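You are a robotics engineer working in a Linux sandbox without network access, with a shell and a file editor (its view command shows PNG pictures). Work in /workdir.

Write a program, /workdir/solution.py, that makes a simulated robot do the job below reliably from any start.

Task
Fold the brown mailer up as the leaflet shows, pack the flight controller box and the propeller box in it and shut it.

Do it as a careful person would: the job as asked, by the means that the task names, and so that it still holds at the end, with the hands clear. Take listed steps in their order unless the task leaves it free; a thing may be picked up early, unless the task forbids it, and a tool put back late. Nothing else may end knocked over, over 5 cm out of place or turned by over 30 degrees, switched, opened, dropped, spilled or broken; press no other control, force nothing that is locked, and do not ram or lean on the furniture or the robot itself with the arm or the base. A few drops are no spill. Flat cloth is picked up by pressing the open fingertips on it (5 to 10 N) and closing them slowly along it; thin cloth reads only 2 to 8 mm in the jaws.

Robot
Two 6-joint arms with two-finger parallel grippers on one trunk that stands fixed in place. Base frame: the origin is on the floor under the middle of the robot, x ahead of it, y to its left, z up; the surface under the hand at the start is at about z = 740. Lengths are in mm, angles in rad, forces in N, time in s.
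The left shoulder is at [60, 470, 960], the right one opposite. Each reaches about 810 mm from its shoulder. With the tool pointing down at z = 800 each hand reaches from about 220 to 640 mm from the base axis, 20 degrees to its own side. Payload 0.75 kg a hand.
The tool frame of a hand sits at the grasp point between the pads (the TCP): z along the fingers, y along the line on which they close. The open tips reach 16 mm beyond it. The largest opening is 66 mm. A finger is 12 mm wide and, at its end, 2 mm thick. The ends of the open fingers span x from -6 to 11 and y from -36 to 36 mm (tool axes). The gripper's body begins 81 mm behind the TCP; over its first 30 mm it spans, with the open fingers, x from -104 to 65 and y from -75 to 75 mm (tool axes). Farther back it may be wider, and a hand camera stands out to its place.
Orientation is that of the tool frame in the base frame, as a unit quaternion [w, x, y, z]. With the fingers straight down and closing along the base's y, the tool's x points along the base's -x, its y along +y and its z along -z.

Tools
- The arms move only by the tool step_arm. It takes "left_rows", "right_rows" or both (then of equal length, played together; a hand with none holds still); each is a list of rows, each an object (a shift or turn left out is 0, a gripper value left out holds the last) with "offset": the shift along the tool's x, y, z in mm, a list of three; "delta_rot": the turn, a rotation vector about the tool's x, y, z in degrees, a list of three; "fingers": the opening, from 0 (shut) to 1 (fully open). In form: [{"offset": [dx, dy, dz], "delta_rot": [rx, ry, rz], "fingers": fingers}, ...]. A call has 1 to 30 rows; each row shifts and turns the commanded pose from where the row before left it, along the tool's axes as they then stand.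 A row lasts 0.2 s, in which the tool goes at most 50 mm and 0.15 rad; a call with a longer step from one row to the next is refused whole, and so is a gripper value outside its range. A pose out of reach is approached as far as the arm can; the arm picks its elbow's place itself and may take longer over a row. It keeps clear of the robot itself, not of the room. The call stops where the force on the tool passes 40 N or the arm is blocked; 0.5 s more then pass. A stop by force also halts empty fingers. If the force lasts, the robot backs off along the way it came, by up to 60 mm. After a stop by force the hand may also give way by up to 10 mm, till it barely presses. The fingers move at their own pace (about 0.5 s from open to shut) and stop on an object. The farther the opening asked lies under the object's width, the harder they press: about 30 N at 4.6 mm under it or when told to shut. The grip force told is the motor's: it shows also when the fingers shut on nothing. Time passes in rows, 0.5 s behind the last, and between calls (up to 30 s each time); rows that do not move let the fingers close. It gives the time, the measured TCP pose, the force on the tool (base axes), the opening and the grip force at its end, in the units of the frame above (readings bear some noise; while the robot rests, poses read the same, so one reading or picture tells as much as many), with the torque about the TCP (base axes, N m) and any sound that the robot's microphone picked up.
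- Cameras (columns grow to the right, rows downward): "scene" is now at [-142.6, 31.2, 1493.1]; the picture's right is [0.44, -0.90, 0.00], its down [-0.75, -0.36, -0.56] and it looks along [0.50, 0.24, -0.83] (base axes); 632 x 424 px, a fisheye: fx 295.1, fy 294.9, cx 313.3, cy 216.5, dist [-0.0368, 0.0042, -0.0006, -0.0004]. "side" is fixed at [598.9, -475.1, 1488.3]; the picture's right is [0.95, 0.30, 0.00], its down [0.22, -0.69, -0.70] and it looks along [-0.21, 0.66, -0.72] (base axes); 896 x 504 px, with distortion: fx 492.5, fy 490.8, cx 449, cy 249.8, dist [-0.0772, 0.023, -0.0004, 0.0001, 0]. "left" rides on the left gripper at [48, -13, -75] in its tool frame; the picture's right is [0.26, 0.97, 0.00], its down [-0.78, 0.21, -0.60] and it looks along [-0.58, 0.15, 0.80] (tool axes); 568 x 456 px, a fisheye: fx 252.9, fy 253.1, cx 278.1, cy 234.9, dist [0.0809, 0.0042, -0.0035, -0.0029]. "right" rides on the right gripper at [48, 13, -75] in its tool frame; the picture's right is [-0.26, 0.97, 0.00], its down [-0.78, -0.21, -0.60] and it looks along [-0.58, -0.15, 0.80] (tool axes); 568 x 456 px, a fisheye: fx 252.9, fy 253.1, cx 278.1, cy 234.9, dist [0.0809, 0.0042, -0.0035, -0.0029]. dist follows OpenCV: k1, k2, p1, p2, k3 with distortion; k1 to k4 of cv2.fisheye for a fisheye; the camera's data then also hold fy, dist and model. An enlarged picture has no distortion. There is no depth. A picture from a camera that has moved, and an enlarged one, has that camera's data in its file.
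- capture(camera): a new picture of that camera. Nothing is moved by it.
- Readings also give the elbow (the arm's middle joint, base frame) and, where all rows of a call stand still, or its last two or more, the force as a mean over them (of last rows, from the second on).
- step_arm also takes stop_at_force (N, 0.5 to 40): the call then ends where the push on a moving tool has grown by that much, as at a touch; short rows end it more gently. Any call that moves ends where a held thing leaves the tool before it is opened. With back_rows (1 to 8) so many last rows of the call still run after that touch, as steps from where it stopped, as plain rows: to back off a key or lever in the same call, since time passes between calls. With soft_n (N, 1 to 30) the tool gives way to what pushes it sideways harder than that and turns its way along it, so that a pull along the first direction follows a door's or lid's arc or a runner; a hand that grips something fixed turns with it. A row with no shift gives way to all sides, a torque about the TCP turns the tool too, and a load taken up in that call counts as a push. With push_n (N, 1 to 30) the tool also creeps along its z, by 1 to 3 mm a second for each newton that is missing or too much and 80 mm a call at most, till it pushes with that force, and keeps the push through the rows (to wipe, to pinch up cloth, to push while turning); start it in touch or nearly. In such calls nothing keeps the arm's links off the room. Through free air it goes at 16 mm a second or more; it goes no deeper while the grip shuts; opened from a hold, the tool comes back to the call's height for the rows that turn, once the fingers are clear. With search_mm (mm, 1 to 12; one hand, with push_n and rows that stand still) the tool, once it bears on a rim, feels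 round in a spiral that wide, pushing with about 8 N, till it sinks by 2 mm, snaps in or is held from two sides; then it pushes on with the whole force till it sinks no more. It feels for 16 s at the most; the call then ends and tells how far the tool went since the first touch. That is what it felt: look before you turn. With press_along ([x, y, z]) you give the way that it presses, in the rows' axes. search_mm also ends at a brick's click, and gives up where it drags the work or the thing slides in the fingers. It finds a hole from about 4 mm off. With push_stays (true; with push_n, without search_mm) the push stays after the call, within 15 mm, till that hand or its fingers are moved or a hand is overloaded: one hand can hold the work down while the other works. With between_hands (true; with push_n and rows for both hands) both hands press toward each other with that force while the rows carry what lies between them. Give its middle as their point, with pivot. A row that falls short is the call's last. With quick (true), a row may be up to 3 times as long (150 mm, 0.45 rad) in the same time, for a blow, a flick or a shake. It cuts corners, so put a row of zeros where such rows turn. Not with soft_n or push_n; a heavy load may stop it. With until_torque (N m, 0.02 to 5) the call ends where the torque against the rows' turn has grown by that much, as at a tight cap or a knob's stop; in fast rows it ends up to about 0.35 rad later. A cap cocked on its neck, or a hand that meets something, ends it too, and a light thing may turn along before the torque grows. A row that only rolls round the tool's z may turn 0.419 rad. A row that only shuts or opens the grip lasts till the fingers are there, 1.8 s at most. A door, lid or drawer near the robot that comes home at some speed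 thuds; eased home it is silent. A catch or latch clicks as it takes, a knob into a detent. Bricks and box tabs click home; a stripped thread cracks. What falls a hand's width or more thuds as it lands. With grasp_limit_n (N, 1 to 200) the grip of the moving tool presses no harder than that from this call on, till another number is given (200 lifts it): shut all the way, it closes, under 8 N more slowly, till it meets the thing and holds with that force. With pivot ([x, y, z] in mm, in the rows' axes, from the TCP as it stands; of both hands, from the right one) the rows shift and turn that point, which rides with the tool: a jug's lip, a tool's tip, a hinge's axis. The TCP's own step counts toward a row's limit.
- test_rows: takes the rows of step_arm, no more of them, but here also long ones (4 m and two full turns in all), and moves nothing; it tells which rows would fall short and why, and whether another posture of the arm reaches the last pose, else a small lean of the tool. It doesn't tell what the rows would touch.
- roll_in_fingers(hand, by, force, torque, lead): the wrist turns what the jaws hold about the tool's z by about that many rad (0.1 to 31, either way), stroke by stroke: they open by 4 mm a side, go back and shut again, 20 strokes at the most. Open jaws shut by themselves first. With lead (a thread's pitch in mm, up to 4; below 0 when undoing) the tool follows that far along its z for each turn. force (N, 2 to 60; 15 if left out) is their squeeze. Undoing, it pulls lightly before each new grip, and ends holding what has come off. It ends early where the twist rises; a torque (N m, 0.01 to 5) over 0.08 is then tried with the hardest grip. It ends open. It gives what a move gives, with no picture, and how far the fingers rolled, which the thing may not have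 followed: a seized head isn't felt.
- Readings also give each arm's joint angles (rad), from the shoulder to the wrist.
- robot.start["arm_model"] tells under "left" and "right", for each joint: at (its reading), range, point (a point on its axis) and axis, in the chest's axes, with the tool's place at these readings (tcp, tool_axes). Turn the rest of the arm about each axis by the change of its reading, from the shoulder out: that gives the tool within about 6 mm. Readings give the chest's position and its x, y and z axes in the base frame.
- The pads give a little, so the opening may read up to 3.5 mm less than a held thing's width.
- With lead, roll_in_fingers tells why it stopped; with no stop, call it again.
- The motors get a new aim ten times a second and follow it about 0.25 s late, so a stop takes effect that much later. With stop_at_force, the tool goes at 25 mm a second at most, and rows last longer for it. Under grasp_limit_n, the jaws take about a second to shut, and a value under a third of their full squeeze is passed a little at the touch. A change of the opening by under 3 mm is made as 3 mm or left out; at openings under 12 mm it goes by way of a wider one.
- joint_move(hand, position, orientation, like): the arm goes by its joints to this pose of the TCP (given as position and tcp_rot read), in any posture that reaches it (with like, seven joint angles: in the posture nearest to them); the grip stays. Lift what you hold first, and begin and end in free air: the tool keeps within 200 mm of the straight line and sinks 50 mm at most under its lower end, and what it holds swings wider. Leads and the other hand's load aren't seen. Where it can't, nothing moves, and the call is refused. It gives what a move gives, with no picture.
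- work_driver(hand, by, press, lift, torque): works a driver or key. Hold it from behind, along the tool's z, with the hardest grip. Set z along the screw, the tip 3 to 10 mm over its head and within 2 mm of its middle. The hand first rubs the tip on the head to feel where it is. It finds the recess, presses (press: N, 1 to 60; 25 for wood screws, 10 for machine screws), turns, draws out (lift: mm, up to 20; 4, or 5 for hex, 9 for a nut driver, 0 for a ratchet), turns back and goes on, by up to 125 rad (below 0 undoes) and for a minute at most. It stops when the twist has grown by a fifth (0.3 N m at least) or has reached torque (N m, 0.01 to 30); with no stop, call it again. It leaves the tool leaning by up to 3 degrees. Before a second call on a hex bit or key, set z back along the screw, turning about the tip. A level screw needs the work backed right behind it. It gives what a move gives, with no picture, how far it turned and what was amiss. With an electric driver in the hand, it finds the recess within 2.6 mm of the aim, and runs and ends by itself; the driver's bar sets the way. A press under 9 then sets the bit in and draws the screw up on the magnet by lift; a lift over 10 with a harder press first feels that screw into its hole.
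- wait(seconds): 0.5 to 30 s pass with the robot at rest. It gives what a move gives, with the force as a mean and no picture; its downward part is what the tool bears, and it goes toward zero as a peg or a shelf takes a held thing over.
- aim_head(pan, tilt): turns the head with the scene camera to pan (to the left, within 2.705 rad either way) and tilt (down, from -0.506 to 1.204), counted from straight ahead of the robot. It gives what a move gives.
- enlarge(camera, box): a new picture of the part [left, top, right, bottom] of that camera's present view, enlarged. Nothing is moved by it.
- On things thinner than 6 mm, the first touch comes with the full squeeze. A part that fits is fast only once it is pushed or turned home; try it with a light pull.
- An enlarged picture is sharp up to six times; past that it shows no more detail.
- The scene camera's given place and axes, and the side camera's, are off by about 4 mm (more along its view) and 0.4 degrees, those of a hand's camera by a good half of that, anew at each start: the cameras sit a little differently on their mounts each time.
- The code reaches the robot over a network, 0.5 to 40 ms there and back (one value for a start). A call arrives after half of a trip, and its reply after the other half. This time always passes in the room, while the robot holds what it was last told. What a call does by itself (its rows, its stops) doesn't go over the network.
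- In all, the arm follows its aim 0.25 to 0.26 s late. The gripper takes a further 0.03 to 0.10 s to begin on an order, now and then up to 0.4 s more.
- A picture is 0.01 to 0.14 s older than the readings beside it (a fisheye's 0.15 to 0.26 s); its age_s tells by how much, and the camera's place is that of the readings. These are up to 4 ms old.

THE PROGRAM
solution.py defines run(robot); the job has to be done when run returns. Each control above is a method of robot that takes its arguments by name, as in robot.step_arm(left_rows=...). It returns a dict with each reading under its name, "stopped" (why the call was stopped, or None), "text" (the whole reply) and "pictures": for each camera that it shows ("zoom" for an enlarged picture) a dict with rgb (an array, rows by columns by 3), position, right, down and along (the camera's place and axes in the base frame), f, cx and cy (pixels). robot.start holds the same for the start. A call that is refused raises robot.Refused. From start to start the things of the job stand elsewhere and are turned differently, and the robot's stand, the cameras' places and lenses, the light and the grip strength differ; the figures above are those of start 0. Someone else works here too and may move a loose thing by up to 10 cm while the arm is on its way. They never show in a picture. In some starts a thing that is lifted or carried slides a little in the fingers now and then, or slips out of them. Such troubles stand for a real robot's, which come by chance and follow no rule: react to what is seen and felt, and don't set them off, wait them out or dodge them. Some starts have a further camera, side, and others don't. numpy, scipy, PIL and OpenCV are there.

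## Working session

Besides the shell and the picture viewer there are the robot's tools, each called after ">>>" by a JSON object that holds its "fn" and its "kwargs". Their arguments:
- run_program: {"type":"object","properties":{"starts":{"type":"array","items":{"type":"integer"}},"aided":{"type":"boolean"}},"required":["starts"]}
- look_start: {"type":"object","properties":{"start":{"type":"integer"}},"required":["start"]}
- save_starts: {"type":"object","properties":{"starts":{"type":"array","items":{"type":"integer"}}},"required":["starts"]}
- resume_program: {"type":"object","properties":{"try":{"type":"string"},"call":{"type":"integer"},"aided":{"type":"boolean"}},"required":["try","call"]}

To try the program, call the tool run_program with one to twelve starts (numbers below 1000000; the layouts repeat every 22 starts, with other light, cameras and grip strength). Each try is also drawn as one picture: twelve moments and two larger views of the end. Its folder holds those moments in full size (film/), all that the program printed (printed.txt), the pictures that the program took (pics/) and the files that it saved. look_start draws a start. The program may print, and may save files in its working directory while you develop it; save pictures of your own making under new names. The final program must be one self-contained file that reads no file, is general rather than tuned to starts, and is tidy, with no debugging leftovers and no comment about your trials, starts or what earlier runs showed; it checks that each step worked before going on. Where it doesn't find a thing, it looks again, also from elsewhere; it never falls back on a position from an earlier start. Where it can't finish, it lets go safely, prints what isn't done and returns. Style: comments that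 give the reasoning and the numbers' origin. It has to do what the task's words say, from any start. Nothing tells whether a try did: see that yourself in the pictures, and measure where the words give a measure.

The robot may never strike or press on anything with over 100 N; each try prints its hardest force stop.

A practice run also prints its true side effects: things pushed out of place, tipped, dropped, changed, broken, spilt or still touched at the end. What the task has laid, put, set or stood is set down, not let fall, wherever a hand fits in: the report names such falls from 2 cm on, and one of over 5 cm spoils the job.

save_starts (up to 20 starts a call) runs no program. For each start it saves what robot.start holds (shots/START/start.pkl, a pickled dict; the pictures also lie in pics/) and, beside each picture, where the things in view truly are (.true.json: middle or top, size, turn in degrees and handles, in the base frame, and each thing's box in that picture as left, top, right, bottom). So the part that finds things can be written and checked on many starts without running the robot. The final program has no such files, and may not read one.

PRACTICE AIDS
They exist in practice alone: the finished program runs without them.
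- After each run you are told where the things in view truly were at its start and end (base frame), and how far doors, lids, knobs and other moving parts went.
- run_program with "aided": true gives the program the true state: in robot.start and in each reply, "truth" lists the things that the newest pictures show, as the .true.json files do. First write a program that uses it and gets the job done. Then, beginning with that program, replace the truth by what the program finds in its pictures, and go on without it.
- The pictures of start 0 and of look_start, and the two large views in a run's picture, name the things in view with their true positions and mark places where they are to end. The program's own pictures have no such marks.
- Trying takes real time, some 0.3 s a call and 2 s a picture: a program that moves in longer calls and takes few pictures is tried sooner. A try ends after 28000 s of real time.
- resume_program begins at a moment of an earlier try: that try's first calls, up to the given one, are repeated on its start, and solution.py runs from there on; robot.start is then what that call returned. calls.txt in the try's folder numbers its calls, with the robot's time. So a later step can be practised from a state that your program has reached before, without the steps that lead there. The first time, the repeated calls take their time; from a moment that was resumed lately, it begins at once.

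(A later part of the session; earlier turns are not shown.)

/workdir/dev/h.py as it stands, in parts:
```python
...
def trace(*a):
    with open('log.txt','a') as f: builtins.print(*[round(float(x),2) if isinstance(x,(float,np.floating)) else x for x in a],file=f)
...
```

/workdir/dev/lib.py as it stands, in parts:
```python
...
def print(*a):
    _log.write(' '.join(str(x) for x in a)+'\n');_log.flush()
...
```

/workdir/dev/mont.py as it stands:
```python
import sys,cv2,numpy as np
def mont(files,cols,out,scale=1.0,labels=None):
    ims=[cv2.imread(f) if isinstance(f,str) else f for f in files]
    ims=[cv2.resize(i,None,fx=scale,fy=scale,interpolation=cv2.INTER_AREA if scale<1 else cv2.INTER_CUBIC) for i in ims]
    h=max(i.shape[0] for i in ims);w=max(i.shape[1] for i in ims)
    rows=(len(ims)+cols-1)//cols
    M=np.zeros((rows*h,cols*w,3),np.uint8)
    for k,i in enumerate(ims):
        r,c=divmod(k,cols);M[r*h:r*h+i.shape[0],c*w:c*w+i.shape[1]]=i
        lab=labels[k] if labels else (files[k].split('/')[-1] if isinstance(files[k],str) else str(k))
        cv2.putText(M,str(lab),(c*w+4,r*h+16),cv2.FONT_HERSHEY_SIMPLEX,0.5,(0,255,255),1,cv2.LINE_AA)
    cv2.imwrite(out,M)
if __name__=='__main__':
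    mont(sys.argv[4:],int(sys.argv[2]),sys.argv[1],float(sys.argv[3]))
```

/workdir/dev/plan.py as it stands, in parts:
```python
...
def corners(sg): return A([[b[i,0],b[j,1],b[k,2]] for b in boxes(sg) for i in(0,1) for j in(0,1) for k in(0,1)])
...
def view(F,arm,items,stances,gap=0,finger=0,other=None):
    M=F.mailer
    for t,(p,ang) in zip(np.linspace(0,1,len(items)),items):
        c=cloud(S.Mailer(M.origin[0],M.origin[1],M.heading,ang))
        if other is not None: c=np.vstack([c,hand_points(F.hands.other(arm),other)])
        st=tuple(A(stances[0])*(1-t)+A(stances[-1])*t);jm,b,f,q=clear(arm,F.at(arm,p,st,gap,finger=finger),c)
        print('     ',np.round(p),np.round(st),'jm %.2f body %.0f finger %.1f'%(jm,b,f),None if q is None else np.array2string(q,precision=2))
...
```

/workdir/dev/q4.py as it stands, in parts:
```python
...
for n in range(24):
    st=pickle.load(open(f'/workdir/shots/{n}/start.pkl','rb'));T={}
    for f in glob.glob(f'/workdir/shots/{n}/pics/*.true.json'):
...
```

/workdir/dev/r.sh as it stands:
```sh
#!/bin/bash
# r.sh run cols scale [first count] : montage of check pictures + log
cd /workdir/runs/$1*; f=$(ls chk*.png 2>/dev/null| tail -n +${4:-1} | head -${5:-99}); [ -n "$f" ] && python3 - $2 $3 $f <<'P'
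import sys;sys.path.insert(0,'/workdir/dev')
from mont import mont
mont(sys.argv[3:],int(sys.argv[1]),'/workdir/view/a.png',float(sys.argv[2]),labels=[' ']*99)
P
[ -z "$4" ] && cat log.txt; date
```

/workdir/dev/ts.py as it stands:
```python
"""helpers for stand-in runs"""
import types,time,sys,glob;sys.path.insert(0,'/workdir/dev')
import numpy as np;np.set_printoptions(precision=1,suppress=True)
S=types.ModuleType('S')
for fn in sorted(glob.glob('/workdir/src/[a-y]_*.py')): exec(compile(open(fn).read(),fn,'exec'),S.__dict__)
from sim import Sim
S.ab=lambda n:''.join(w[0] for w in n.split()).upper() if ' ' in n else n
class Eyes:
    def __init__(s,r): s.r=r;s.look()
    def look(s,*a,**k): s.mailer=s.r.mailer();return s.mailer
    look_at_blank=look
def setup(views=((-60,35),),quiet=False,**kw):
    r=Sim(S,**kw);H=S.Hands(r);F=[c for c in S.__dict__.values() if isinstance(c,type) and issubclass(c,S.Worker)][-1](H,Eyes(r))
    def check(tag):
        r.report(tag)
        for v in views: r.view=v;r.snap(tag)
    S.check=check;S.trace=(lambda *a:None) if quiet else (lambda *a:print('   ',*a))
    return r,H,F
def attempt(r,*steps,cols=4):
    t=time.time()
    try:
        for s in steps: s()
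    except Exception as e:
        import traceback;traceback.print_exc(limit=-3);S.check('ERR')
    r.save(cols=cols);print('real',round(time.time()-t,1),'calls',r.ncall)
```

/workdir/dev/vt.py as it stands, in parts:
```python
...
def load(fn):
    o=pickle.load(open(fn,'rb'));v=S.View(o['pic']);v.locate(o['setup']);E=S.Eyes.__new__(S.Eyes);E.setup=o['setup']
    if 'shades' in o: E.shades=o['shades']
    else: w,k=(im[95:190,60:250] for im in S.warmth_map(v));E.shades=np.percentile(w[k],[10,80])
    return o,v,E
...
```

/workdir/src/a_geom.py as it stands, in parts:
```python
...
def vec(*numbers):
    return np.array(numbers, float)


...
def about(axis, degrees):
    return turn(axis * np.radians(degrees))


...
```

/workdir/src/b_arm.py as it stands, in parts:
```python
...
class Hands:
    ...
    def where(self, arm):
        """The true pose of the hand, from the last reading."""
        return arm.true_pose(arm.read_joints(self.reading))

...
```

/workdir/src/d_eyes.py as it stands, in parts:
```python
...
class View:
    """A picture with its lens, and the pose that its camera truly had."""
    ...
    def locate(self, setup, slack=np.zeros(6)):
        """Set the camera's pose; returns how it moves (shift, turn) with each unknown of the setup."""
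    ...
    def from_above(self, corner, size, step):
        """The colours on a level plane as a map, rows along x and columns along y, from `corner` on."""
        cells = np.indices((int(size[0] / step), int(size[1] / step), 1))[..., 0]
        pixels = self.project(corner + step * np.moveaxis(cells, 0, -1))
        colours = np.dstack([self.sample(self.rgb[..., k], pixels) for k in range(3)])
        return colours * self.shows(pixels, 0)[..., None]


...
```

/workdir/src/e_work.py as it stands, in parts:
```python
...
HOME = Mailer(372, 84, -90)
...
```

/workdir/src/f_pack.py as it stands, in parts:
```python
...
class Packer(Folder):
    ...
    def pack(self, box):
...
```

```bash
cd /workdir; dev/r.sh 047 6 0.7 18 18 >/dev/null; cut -c1-300 runs/047*/log.txt
```

```text
box flig 0.87 [ 504. -127.  740.] -1
box flig 0.93 [ 506. -126.  740.] -1
pick [2.1 1.3 8.2]
gap 50.8
look 0.8 [367.7  81.4] -95.03 front=87 back=90 lid=-19 LFE=91 LBE=90 LO=89 LT=76 LI=100 LW=17 RFE=93 RBE=94 RO=90 RT=81 RI=106
box flig 0.89 [366.4  71.5 819.4] 174
in hand [-17.2  -0.3  -6.3] 269.03
[above] M[370.0, 76.0, 741.0] y-95.0 t0 RT=80 lid=-17 RI=99 front=89 RO=90 back=89 RFE=90 RBE=90 LT=81 LI=99 LO=90  | l [231 -1 126] e[ 1 -1 1] F[-1 2 -1] g0 | r [27 -0 86] e[0 1 0] F[ 9 -5 -1] g51
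down [ 0.1 -2.8  5.1] 50.8
box flig 0.89 [365.3  50.3 742.8] 357
in tray [31.2  0.3  2.8] 452.03
[packed] M[369.0, 74.0, 741.0] y-95.0 t0 LW=18 RT=80 LT=81 RO=90 LO=90 RI=99 RFE=90 RBE=90 LI=99  | l [231 -1 127] e[ 2 -1 2] F[-0 1 -1] g0 | r [235  2 121] e[0 0 0] F[-4 3 -1] g61
{'flight controller box': {'name': 'flight controller box', 'centre': [368.0, 43.0, 752.0], 'size': [68.0, 52.0, 18.0], 'yaw': -4.0, 'tilt': 0, 'foot_top_z': [743.0, 761.0]}, 'propeller box': {'name': 'propeller box', 'centre': [360.0, 479.0, 749.0], 'size': [92.0, 40.0, 18.0], 'yaw': 1.0, 'tilt': 0
box prop 0.77 [358.  485.5 740. ] 2
box prop 0.97 [356.  483.5 740. ] 2
pick [-1.7  0.7  5.8]
gap 38.8
look 0.78 [366.7  80.2] -94.55 front=88 back=91 lid=-19 LFE=91 LBE=90 LO=90 LT=74 LI=100 LW=18 RFE=93 RBE=94 RO=90 RT=79 RI=107
box prop 0.55 [400.1  96.7 819. ] 355
in hand [13.7 29.6 -6.1] 449.55
[above] M[369.0, 74.0, 741.0] y-95.0 t0 LT=81 LI=99 lid=-17 LO=90 front=89 LBE=90 back=89 LW=18 RT=80 RI=99 RO=90 RFE=90  | l [33 2 85] e[0 1 0] F[ 2 -3 0] g39 | r [235  0 123] e[ 2 -0 1] F[-2 1 -0] g61
down [0.5 1.4 5.4] 38.8
box prop 0.68 [369.3 102.9 742.8] 355
in tray [-22.8   0.8   2.8] 449.55
[packed] M[369.0, 74.0, 741.0] y-95.0 t0 LW=18 LT=81 RT=80 LO=90 RO=90 LI=99 LFE=90 RI=99 LBE=90  | l [234  1 121] e[0 0 0] F[-2 4 -1] g48 | r [235  0 123] e[ 2 -1 2] F[-1 1 -1] g61
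{'flight controller box': {'name': 'flight controller box', 'centre': [368.0, 43.0, 752.0], 'size': [68.0, 52.0, 18.0], 'yaw': -4.0, 'tilt': 0, 'foot_top_z': [743.0, 761.0]}, 'propeller box': {'name': 'propeller box', 'centre': [369.0, 109.0, 752.0], 'size': [92.0, 40.0, 18.0], 'yaw': 175.0, 'tilt':
== stage pack_both call 264 t551 real 82
hold [37.9 -7.7 21.5]
look 0.66 [366.7  80.3] -94.56 front=88 back=91 lid=-19 LFE=91 LBE=90 LO=89 LT=74 LI=100 LW=17 RFE=94 RBE=94 RO=90 RT=77 RI=109
[pinched] M[369.0, 74.0, 741.0] y-95.0 t0 LI=99 LFE=90 front=89 LO=90 LT=81 LBE=90 back=89 RI=99 lid=-18 RFE=90  | l [38 -8 21] e[ 0 -1 -0] F[-1 0 18] g0 | r [ 56 108 210] e[1 3 2] F[-1 3 2] g2
[135] M[370.0, 75.0, 741.0] y-94.0 t0 LI=99 LFE=90 front=89 LO=90 LT=81 LBE=90 flap=133 back=89 lid=-16 RT=80 RBE=90  | l [39 -8 21] e[ 1 0 -0] F[-1 1 18] g0 | r [ 55 56 149] e[-0 2 -0] F[ 5 -3 3] g2
[flap] M[371.0, 76.0, 741.0] y-93.0 t0 LI=99 LFE=90 front=89 LO=90 LT=81 LBE=90 back=89 RI=99 lid=-17 RFE=90 RT=80 RO=90  | l [39 -8 21] e[ 1 -0 -0] F[ 0 0 18] g0 | r [193 19 229] e[0 0 0] F[-4 2 -3] g36
look 0.64 [368.3  81.7] -93.44 front=88 back=91 lid=-20 flap=72 LFE=91 LBE=90 LO=89 LT=74 LI=100 LW=19 RFE=93 RBE=93 RO=89 RT=74 RI=110
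[w50] M[370.0, 75.0, 741.0] y-94.0 t0 RW=48 LI=99 LFE=90 front=90 LO=90 LT=81 LBE=90 back=91 RT=80 RBE=90 RO=90 RI=99  | l [38 -9 21] e[ 1 -0 -0] F[ 0 1 18] g0 | r [111 54 119] e[ 0 -1 3] F[-0 5 -2] g48
[w140] M[370.0, 75.0, 741.0] y-94.0 t0 RW=131 LI=99 LFE=90 front=90 LO=90 LT=81 LBE=90 lid=-22 back=90 flap=69 RT=80 RBE=90  | l [38 -9 21] e[ 2 -1 -0] F[-0 0 19] g0 | r [ 61 70 124] e[2 3 2] F[ 6 -5 2] g30
[w172] M[370.0, 76.0, 741.0] y-93.0 t0 RW=172 LI=99 LFE=90 front=90 LO=90 LT=81 lid=-17 LBE=90 back=90 flap=69 RT=80 RBE=90  | l [38 -9 21] e[ 2 -1 -0] F[ 0 -0 19] g0 | r [ 52 74 122] e[3 7 0] F[ 3 -2 1] g7
[wing] M[370.0, 76.0, 741.0] y-93.0 t0 LI=99 LFE=90 front=90 LO=90 LT=81 LBE=90 back=90 RI=99 lid=-19 RFE=90 RT=80 RO=90  | l [38 -9 21] e[ 2 -1 -0] F[ 0 1 19] g0 | r [215 66 119] e[0 0 0] F[-2 3 -2] g50
look 0.76 [368.   81.5] -93.43 front=88 back=91 lid=-20 flap=68 LFE=92 LBE=90 LO=90 LT=72 LI=100 LW=19 RFE=93 RBE=93 RO=90 RT=71 RI=110 RW=97
hold [ 28.  -10.3  19.7]
[w50] M[371.0, 77.0, 741.0] y-93.0 t0 LW=52 front=90 RI=99 RFE=90 RO=90 RT=80 RBE=90 back=91 LT=81 LBE=90 LO=90 LI=99  | l [110 54 118] e[-1 -1 2] F[ 2 6 -2] g48 | r [ 27 -10 19] e[-1 -0 -0] F[ 3 -0 18] g1
[w140] M[371.0, 77.0, 741.0] y-93.0 t0 LW=132 front=90 RI=99 RFE=90 RO=90 RT=81 lid=-21 RBE=90 back=90 flap=69 LT=81 LBE=90  | l [ 60 70 125] e[2 3 2] F[ 2 -6 3] g30 | r [ 27 -10 19] e[-1 -0 -0] F[ 1 -0 19] g1
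[w172] M[371.0, 77.0, 741.0] y-94.0 t0 LW=172 front=90 RI=99 RFE=90 RO=90 lid=-15 RT=81 RBE=90 back=90 flap=69 LT=81 LBE=90  | l [ 52 74 123] e[3 5 1] F[ 3 -2 1] g7 | r [ 27 -11 19] e[-1 -0 -0] F[ 2 0 19] g1
[wing] M[371.0, 77.0, 741.0] y-93.0 t0 front=90 RI=99 RFE=90 RO=90 RT=81 RBE=90 back=90 LI=99 LFE=90 RW=96 LO=90 LT=81  | l [213 65 119] e[0 0 0] F[-1 -4 2] g50 | r [ 27 -11 19] e[-1 -0 -0] F[ 0 0 18] g1
look 0.76 [369.6  83.2] -93.43 front=88 back=88 lid=-14 flap=66 LFE=92 LBE=90 LO=89 LT=70 LI=100 LW=97 RFE=93 RBE=93 RO=90 RT=70 RI=111 RW=94
== stage fold_lid_parts call 311 t660 real 260
[over] M[366.0, 76.0, 741.0] y-93.0 t0 flap=69 LW=96 lid=-16 RW=96 LT=81 back=90 LBE=90 LI=99 RT=81 LO=90  | l [ 33 71 164] e[0 0 0] F[-3 9 -4] g66 | r [236  0 120] e[1 0 0] F[-3 3 -1] g1
[bent] M[365.0, 76.0, 741.0] y-93.0 t0 flap=126 LW=95 lid=-12 LT=81 back=90 RW=95 LBE=90 LI=99 LO=90 RT=81  | l [ 31 64 149] e[ 1 -1 -3] F[0 4 4] g41 | r [236  0 120] e[1 0 0] F[-2 1 -1] g1
[45] M[363.0, 77.0, 741.0] y-92.0 t0 flap=124 lid=35 LW=95 LT=81 LI=99 front=90 LO=90 RW=95 LBE=90 back=91 RT=81 LFE=90  | l [ 29 -12 121] e[-1 3 6] F[-2 3 2] g38 | r [236  0 120] e[ 1 -0 0] F[-2 1 -2] g1
[70] M[363.0, 76.0, 741.0] y-92.0 t0 flap=126 lid=64 LW=95 front=90 LT=81 LI=99 LO=90 LBE=90 back=91 RW=95 RT=81 RI=99  | l [ 26 -29 85] e[-4 -1 5] F[ 0 -1 5] g36 | r [237 -0 120] e[ 1 -0 0] F[-2 1 -1] g1
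[helper] M[367.0, 75.0, 741.0] y-95.0 t0 flap=118 RW=95 RT=81 lid=69 LW=95 front=90 RI=99 RO=90 LT=81 RBE=90 LI=99 LO=90 RFE=90  | l [ 27 -31 81] e[-3 -2 1] F[ 1 -1 0] g36 | r [ 55 -10 94] e[0 4 3] F[-1 1 4] g0
[opened] M[369.0, 75.0, 741.0] y-96.0 t0 RT=81 RW=95 lid=72 RI=99 RO=90 RBE=90 flap=102 front=89 back=91 LW=95 LT=81 LI=99 RFE=90  | l [ 36 -111 183] e[0 0 0] F[-0 1 -4] g49 | r [ 55 -13 91] e[-0 0 0] F[-0 1 4] g1
[shut] M[369.0, 75.0, 741.0] y-96.0 t0 RT=81 RW=95 RI=99 RO=90 RFE=90 RBE=90 lid=91 flap=88 front=89 back=91 LW=95 LT=81  | l [ 36 -111 184] e[-0 -0 1] F[ 0 1 -2] g49 | r [ 56 -19 69] e[ 1 -1 3] F[ 1 -2 13] g0
[off] M[369.0, 75.0, 741.0] y-96.0 t0 RT=81 lid=91 RW=95 RI=99 RO=90 RBE=90 flap=88 front=89 back=91 LT=81 LW=95 LI=99 RFE=90  | l [ 34 -111 186] e[-2 -0 3] F[-2 1 -1] g49 | r [ 53 -18 128] e[0 0 0] F[ 1 -1 -2] g1
[end] M[369.0, 75.0, 741.0] y-96.0 t0 LT=81 RT=81 LO=90 LI=99 RO=90 LW=95 LBE=90 RBE=90 LFE=90  | l [235 -3 118] e[ 1 -1 -1] F[-1 -1 -0] g49 | r [239 -2 123] e[ 1 -1 1] F[-2 1 -3] g1
== stage tuck call 345 t719 real 341
```

View /workdir/view/a.png

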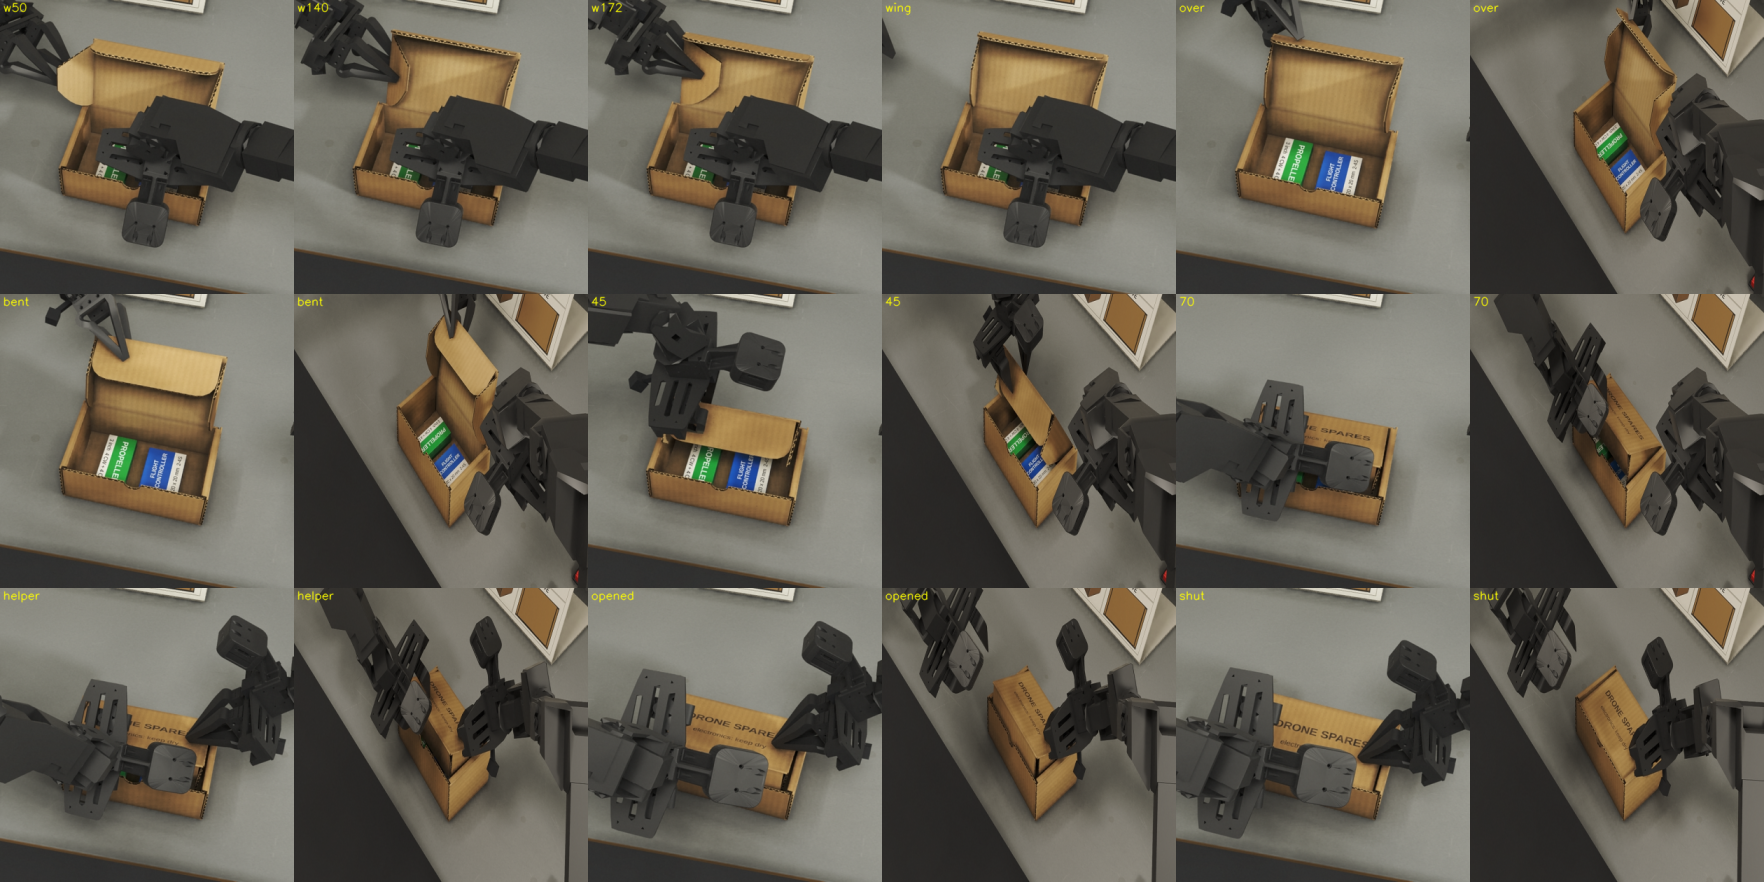

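```bash
cd /workdir; cp -r src bak/src_0300; cd runs/047*; python3 - <<'P'
import sys;sys.path.insert(0,'/workdir/dev')
from mont import mont
mont([f'chk{k:03d}.png' for k in (0,1,3,5,6,8,38,39)],4,'/workdir/view/a.png',1.0,labels=[' ']*99)
P
```

```text
[ WARN:0@0.030] global loadsave.cpp:275 findDecoder imread_('chk039.png'): can't open/read file: check file path/integrity
Traceback (most recent call last):
  File "<stdin>", line 3, in <module>
  File "/workdir/dev/mont.py", line 4, in mont
    ims=[cv2.resize(i,None,fx=scale,fy=scale,interpolation=cv2.INTER_AREA if scale<1 else cv2.INTER_CUBIC) for i in ims]
         ~~~~~~~~~~^^^^^^^^^^^^^^^^^^^^^^^^^^^^^^^^^^^^^^^^^^^^^^^^^^^^^^^^^^^^^^^^^^^^^^^^^^^^^^^^^^^^^^^
cv2.error: OpenCV(4.12.0) /io/opencv/modules/imgproc/src/resize.cpp:4208: error: (-215:Assertion failed) !ssize.empty() in function 'resize'
```

View /workdir/view/a.png

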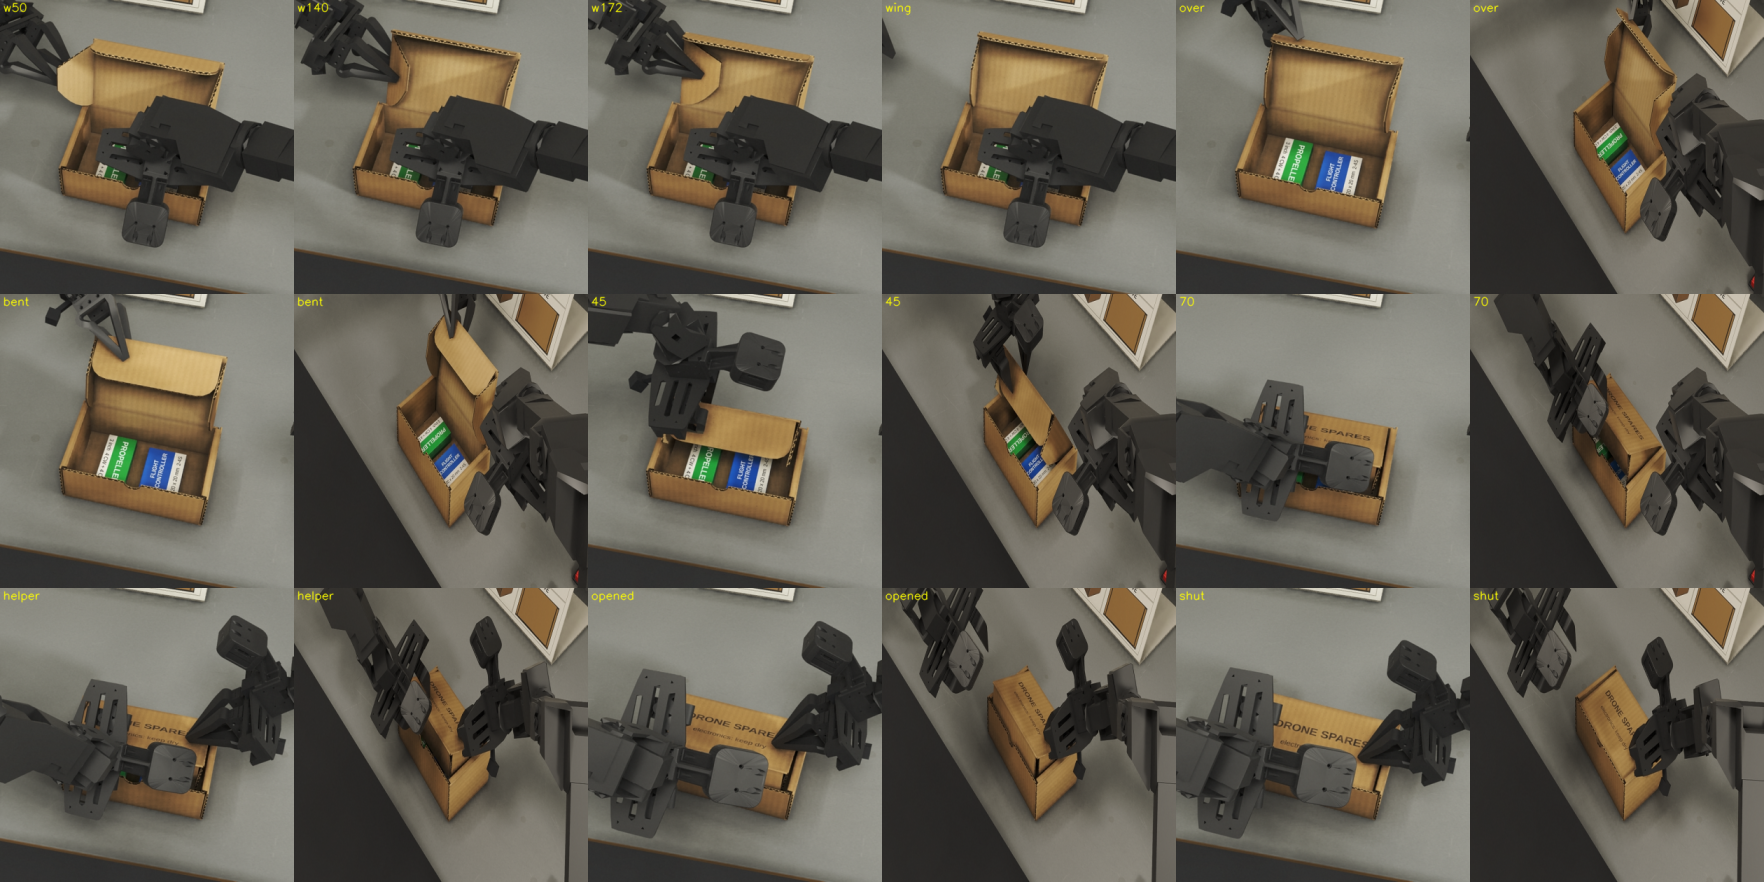

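```bash
cd /workdir/runs/047*; python3 - <<'P'
import sys;sys.path.insert(0,'/workdir/dev')
from mont import mont
mont([f'chk{k:03d}.png' for k in (0,1,3,5,6,8,37,38)],4,'/workdir/view/a.png',1.0,labels=[' ']*99)
P
ls chk*|wc -l
```

```text
39
```

View /workdir/view/a.png

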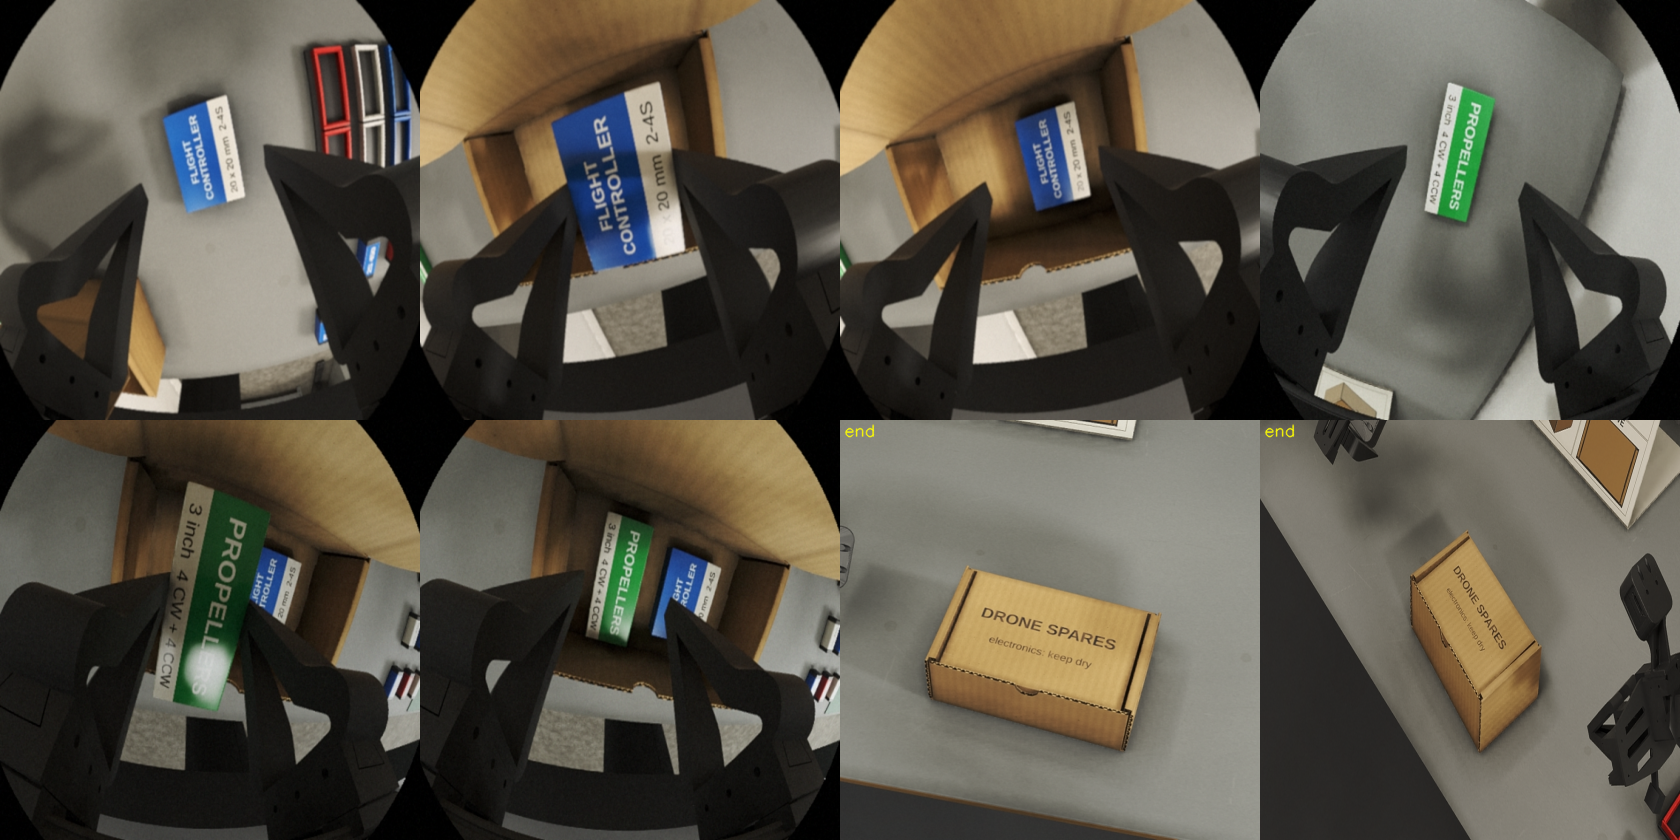

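```bash
cd /workdir; ls shots | tr '\n' ' '; cat dev/lay.py; ls shots/1 shots/1/pics; python3 -c "
import json;d=json.load(open('shots/1/pics/'+[f for f in __import__('os').listdir('shots/1/pics') if f.endswith('side.true.json')][0]));print([ (x['name'],x.get('centre'),x.get('size')) for x in (d['things'] if isinstance(d,dict) else d) if 'brown' not in x['name']])"
```

```text
0 1 10 11 12 13 14 15 16 17 18 19 2 20 21 22 23 3 4 5 6 7 8 9 import json,glob
for n in range(22):
    T={}
    for f in glob.glob(f'shots/{n}/pics/*.true.json'):
        for x in json.load(open(f))['things']: T[x['name']]=x
    m=T['brown mailer'];s=f"{n:2d} M {m['centre'][:2]} {m['yaw']:5.0f}"
    for k in ('flight controller box','propeller box'):
        if k in T: s+=f" | {k[:4]} {T[k]['centre'][:2]} {T[k]['yaw']:5.0f}"
    print(s,[k for k in T if 'mailer' not in k and 'box' not in k][:0])
shots/1:
pics
start.pkl

shots/1/pics:
000_left.json
000_left.png
000_left.true.json
000_right.json
000_right.png
000_right.true.json
000_scene.json
000_scene.png
000_scene.true.json
000_side.json
000_side.png
000_side.true.json
[('flight controller box', [396.0, -130.0, 749.0], [68.0, 52.0, 18.0]), ('propeller box', [310.0, 434.0, 749.0], [92.0, 40.0, 18.0])]
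```

```bash
cd /workdir; python3 dev/lay.py; cat > dev/q5.py <<'E'
from ts import *
import pickle,json,cv2
ims=[]
for n in range(22):
    st=pickle.load(open(f'/workdir/shots/{n}/start.pkl','rb'));P=st['pictures']
    out=0;
    v=S.View(P['scene']);v.locate(np.zeros(30));a=v.from_above(S.vec(200,-420,741),(600,1120),2.5)
    if 'side' in P:
        v=S.View(P['side']);v.locate(np.zeros(30));b=v.from_above(S.vec(200,-420,741),(600,1120),2.5);m=(a.mean(2)<50)[...,None];a=np.where(m,b,a)
    a=np.ascontiguousarray(np.clip(a[::-1,::-1,::-1],0,255).astype(np.uint8))
    px=lambda p:(int((700-p[1])/2.5),int((800-p[0])/2.5))
    for c in S.HOME.corners().values(): cv2.polylines(a,[np.array([px(p) for p in c])],True,(0,0,255),1)
    for c in((572,-122),(400,505)): cv2.circle(a,px(c),16,(255,0,255),1)
    cv2.putText(a,str(n),(4,16),0,.6,(0,255,255),2);ims.append(a)
ims+=[ims[0]*0]*2
cv2.imwrite('/workdir/view/a.png',np.vstack([np.hstack(ims[i:i+4]) for i in range(0,24,4)]))
E
cd dev; python3 q5.py
```

```text
 0 M [330.0, 68.0]   -88 | flig [538.0, -115.0]    69 | prop [361.0, 431.0]  -167 []
 1 M [406.0, 91.0]   -28 | flig [396.0, -130.0]   136 | prop [310.0, 434.0]    49 []
 2 M [376.0, 186.0]   -94 | flig [406.0, -139.0]   172 | prop [543.0, 394.0]   -69 []
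 3 M [392.0, 135.0]   -87 | flig [451.0, -175.0]  -166 | prop [396.0, 494.0]     2 []
 4 M [362.0, 172.0]   -64 | flig [419.0, -143.0]    70 | prop [406.0, 508.0]   -49 []
 5 M [362.0, 214.0]   -67 | flig [316.0, -116.0]    43 | prop [320.0, 500.0]   -87 []
 6 M [368.0, 106.0]  -114 | flig [422.0, -150.0]    59 | prop [417.0, 437.0]   -55 []
 7 M [339.0, 153.0]   -92 | flig [507.0, -133.0]     0 | prop [360.0, 479.0]     1 []
 8 M [355.0, 134.0]   -79 | flig [349.0, -163.0]    75 | prop [530.0, 399.0]   -17 []
 9 M [384.0, 177.0]   -46 | flig [392.0, -68.0]   -66 | prop [307.0, 442.0]    31 []
10 M [332.0, 104.0]   -94 | flig [411.0, -163.0]   106 | prop [289.0, 433.0]   -72 []
11 M [361.0, 127.0]  -120 | flig [368.0, -125.0]   122 | prop [300.0, 499.0]   129 []
12 M [391.0, 174.0]  -132 | flig [316.0, -163.0]   -32 | prop [366.0, 424.0]   163 []
13 M [352.0, 108.0]  -111 | flig [400.0, -145.0]   100 | prop [335.0, 379.0]  -175 []
14 M [329.0, 149.0]   -62 | flig [305.0, -109.0]    17 | prop [367.0, 506.0]   -17 []
15 M [373.0, 161.0]   -71 | flig [300.0, -116.0]   -42 | prop [361.0, 454.0]   -14 []
16 M [372.0, 79.0]   -61 | flig [295.0, -166.0]  -104 | prop [341.0, 465.0]    19 []
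17 M [360.0, 110.0]  -112 | flig [398.0, -146.0]   117 | prop [283.0, 364.0]   -66 []
18 M [399.0, 131.0]   -45 | flig [331.0, -158.0]  -141 | prop [350.0, 441.0]  -125 []
19 M [328.0, 109.0]  -121 | flig [388.0, -170.0]   -22 | prop [324.0, 376.0]   -22 []
20 M [407.0, 248.0]  -168 | flig [350.0, -111.0]  -147 | prop [356.0, 465.0]  -125 []
21 M [344.0, 130.0]   -83 | flig [377.0, -171.0]  -123 | prop [488.0, 363.0]    87 []
```

View /workdir/view/a.png

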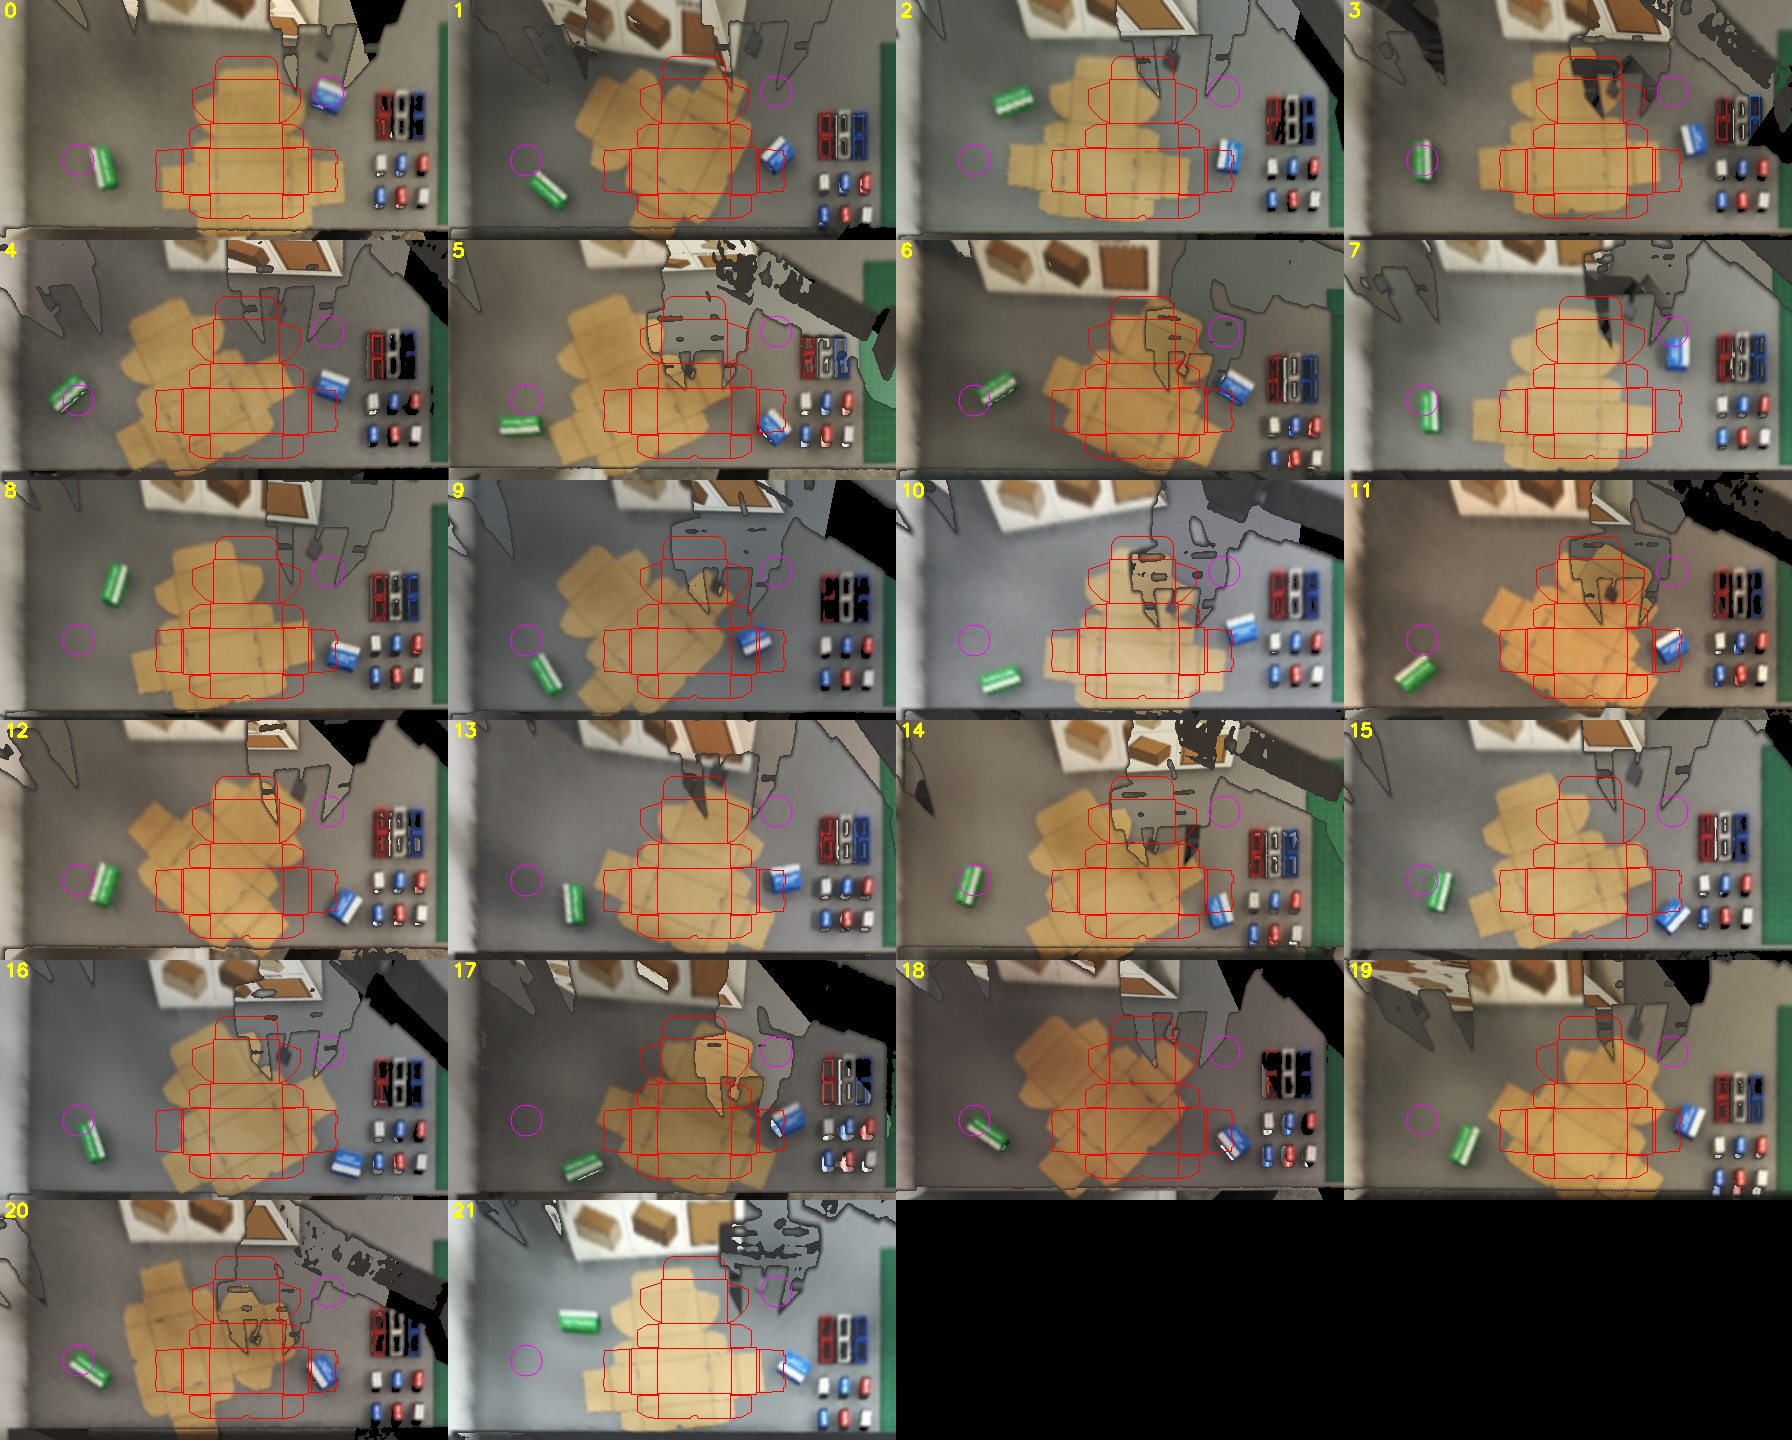

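```bash
cd /workdir; cat > src/d_find.py <<'E'


class Box:
    """One of the things to pack. It is all of one colour, but for a white strip along its top."""

    def __init__(self, name, length, width, channel, parking, berth):
        self.name, self.size, self.channel = name, vec(length, width, 18), channel
        self.parking, self.berth = parking, berth
        self.place, self.heading = None, 0.0    # the middle of its underside, and where its length points

    def faces(self, place, heading, eye, strip):
        """The faces that are seen from the eye, less this share of the top, as corners in the base frame."""
        ring = np.array([(-1, -1, 0), (1, -1, 0), (1, 1, 0), (-1, 1, 0)]) / 2
        faces = [np.maximum(ring, (-1, strip - 0.5, 0)) + Z]
        faces += [np.array([a, b, b + Z, a + Z]) for a, b in zip(ring, np.roll(ring, -1, axis=0))]
        faces = [place + face * self.size @ about(Z, heading).T for face in faces]
        return [f for f in faces if np.cross(f[1] - f[0], f[2] - f[1]) @ (eye - f[0]) > 0]

    def match(self, view, middle, reach, step, headings):
        """The pose within `reach` of `middle` that best covers what has the box's colour, with the share
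        of the box that is seen there. Colour in a band around it counts against it, and a light strip for
        it. What the robot or the card hides is left out."""
        half = int(75 / step)
        corner = middle + vec(*(-reach - half * step), self.size[2])
        colours = view.from_above(corner, 2 * (reach + half * step) + step, step)
        own, others = colours[..., self.channel], np.delete(colours, self.channel, axis=2).mean(axis=2)
        tinted = ((own - others) / (own + others + 20) > 0.17).astype(np.uint8)
        tinted = cv2.morphologyEx(tinted, cv2.MORPH_CLOSE, np.ones((int(11 / step) | 1,) * 2))    # the lettering
        hidden = (colours.mean(axis=2) < 45) | (colours[..., 0] > 1.6 * colours[..., 2])
        cover, light = np.where(tinted, 1, hidden - 1), np.log(colours.min(axis=2) + 40)

        def silhouette(heading, strip):
            shape = np.zeros((2 * half + 1,) * 2, np.uint8)
            for face in self.faces(middle, heading, view.place, strip):
                rays = face - view.place
                cells = (view.place + rays * (corner[2] - view.place[2]) / rays[:, 2:] - middle) / step + half
                cv2.fillConvexPoly(shape, np.round(16 * cells[:, 1::-1]).astype(np.int32), 1, shift=4)
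            return shape

        def under(image, pattern):
            return cv2.matchTemplate(image.astype(np.float32), pattern.astype(np.float32), cv2.TM_CCORR)

        best = (-np.inf, 0, middle, 0)
        for heading in headings:
            whole, coloured = silhouette(heading, 0), silhouette(heading, 0.31)
            around, strip = cv2.dilate(whole, np.ones((int(24 / step) | 1,) * 2)), whole - coloured
            lighter = under(light, strip / strip.sum() - (around - whole) / (around - whole).sum())
            for shape, bonus in ((coloured, 0.3 * np.minimum(lighter, 0.6)), (whole, 0)):   # or lying on its face
                share = (under(cover, shape) - under(tinted, around - shape)) / shape.sum()
                cell = np.unravel_index(np.argmax(share + bonus), share.shape)
                if (share + bonus)[cell] > best[0]:
                    best = (share + bonus)[cell], share[cell], middle + vec(*(step * np.array(cell) - reach), 0), heading
        return best[1:]

    def find(self, view, middle, reach):
        """Look for the box in a view, first roughly and then finely. Returns whether it was seen."""
        _, place, _ = self.match(view, middle, vec(*reach), 4, range(0, 360, 15))
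        _, place, heading = self.match(view, place, vec(24, 24), 2, range(0, 360, 6))
        share, place, heading = self.match(view, place, vec(5, 5), 1, heading + np.arange(-6, 7))
        trace("box", self.name[:4], share, place, heading)
        if share > 0.5:
            self.place, self.heading = place, heading
        return share > 0.5
E
ls runs/047*/pics | tail -80 | tr '\n' ' '; cat dev/q4.py; grep -n "capture" runs/047*/calls.txt | tail -12
```

```text
291_left.json 291_left.png 296_zoom.json 296_zoom.png 301_left.json 301_left.png 302_zoom.json 302_zoom.png 308_left.json 308_left.png 310_zoom.json 310_zoom.png 314_zoom.json 314_zoom.png 320_zoom.json 320_zoom.png 322_zoom.json 322_zoom.png 327_zoom.json 327_zoom.png 328_zoom.json 328_zoom.png 331_zoom.json 331_zoom.png 333_zoom.json 333_zoom.png 335_zoom.json 335_zoom.png 338_zoom.json 338_zoom.png 341_zoom.json 341_zoom.png 350_zoom.json 350_zoom.png 352_zoom.json 352_zoom.png 354_zoom.json 354_zoom.png 357_zoom.json 357_zoom.png 360_zoom.json 360_zoom.png 364_zoom.json 364_zoom.png 365_side.json 365_side.png 366_zoom.json 366_zoom.png 368_zoom.json 368_zoom.png 369_zoom.json 369_zoom.png 371_zoom.json 371_zoom.png 372_zoom.json 372_zoom.png 374_zoom.json 374_zoom.png 375_zoom.json 375_zoom.png 379_zoom.json 379_zoom.png 380_zoom.json 380_zoom.png 382_zoom.json 382_zoom.png 383_zoom.json 383_zoom.png 385_zoom.json 385_zoom.png 386_zoom.json 386_zoom.png 390_zoom.json 390_zoom.png 391_zoom.json 391_zoom.png 395_zoom.json 395_zoom.png 396_zoom.json 396_zoom.png from ts import *
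import pickle,cv2,json,time
out=[]
S.trace=lambda *a:out.append(a)
B=[S.Box('flight controller box',68,52,2,(0,0),0),S.Box('propeller box',92,40,1,(0,0),0)]
t=time.time()
for n in range(24):
    st=pickle.load(open(f'/workdir/shots/{n}/start.pkl','rb'));T={}
    for f in glob.glob(f'/workdir/shots/{n}/pics/*.true.json'):
        for x in json.load(open(f))['things']: T[x['name']]=x
    line=f'{n}'
    for b,h in zip(B,('right','left')):
        c=np.array(T[b.name]['centre'])
        for cam in('scene',h):
            v=S.View(st['pictures'][cam]);v.locate(np.zeros(30))
            b.find(v,S.vec(450,150,740),(250,450)) if cam=='scene' else b.find(v,S.vec(c[0]+30,c[1]-20,740),(120,120))
            _,_,s,p,hd=out[-1];line+=f' | {s:.2f} {(p-c)[:2].round(0)} {S.wrap(hd-T[b.name]["yaw"]):.0f}'
    print(line)
print(time.time()-t)
24:24 42.2 s capture
27:27 46.9 s capture
28:28 47.0 s capture
31:31 50.8 s capture
32:32 50.9 s capture
224:224 488.8 s capture
232:232 501.7 s capture
239:239 509.7 s capture
246:246 521.4 s capture
255:255 539.7 s capture
262:262 547.9 s capture
315:315 666.2 s capture
```

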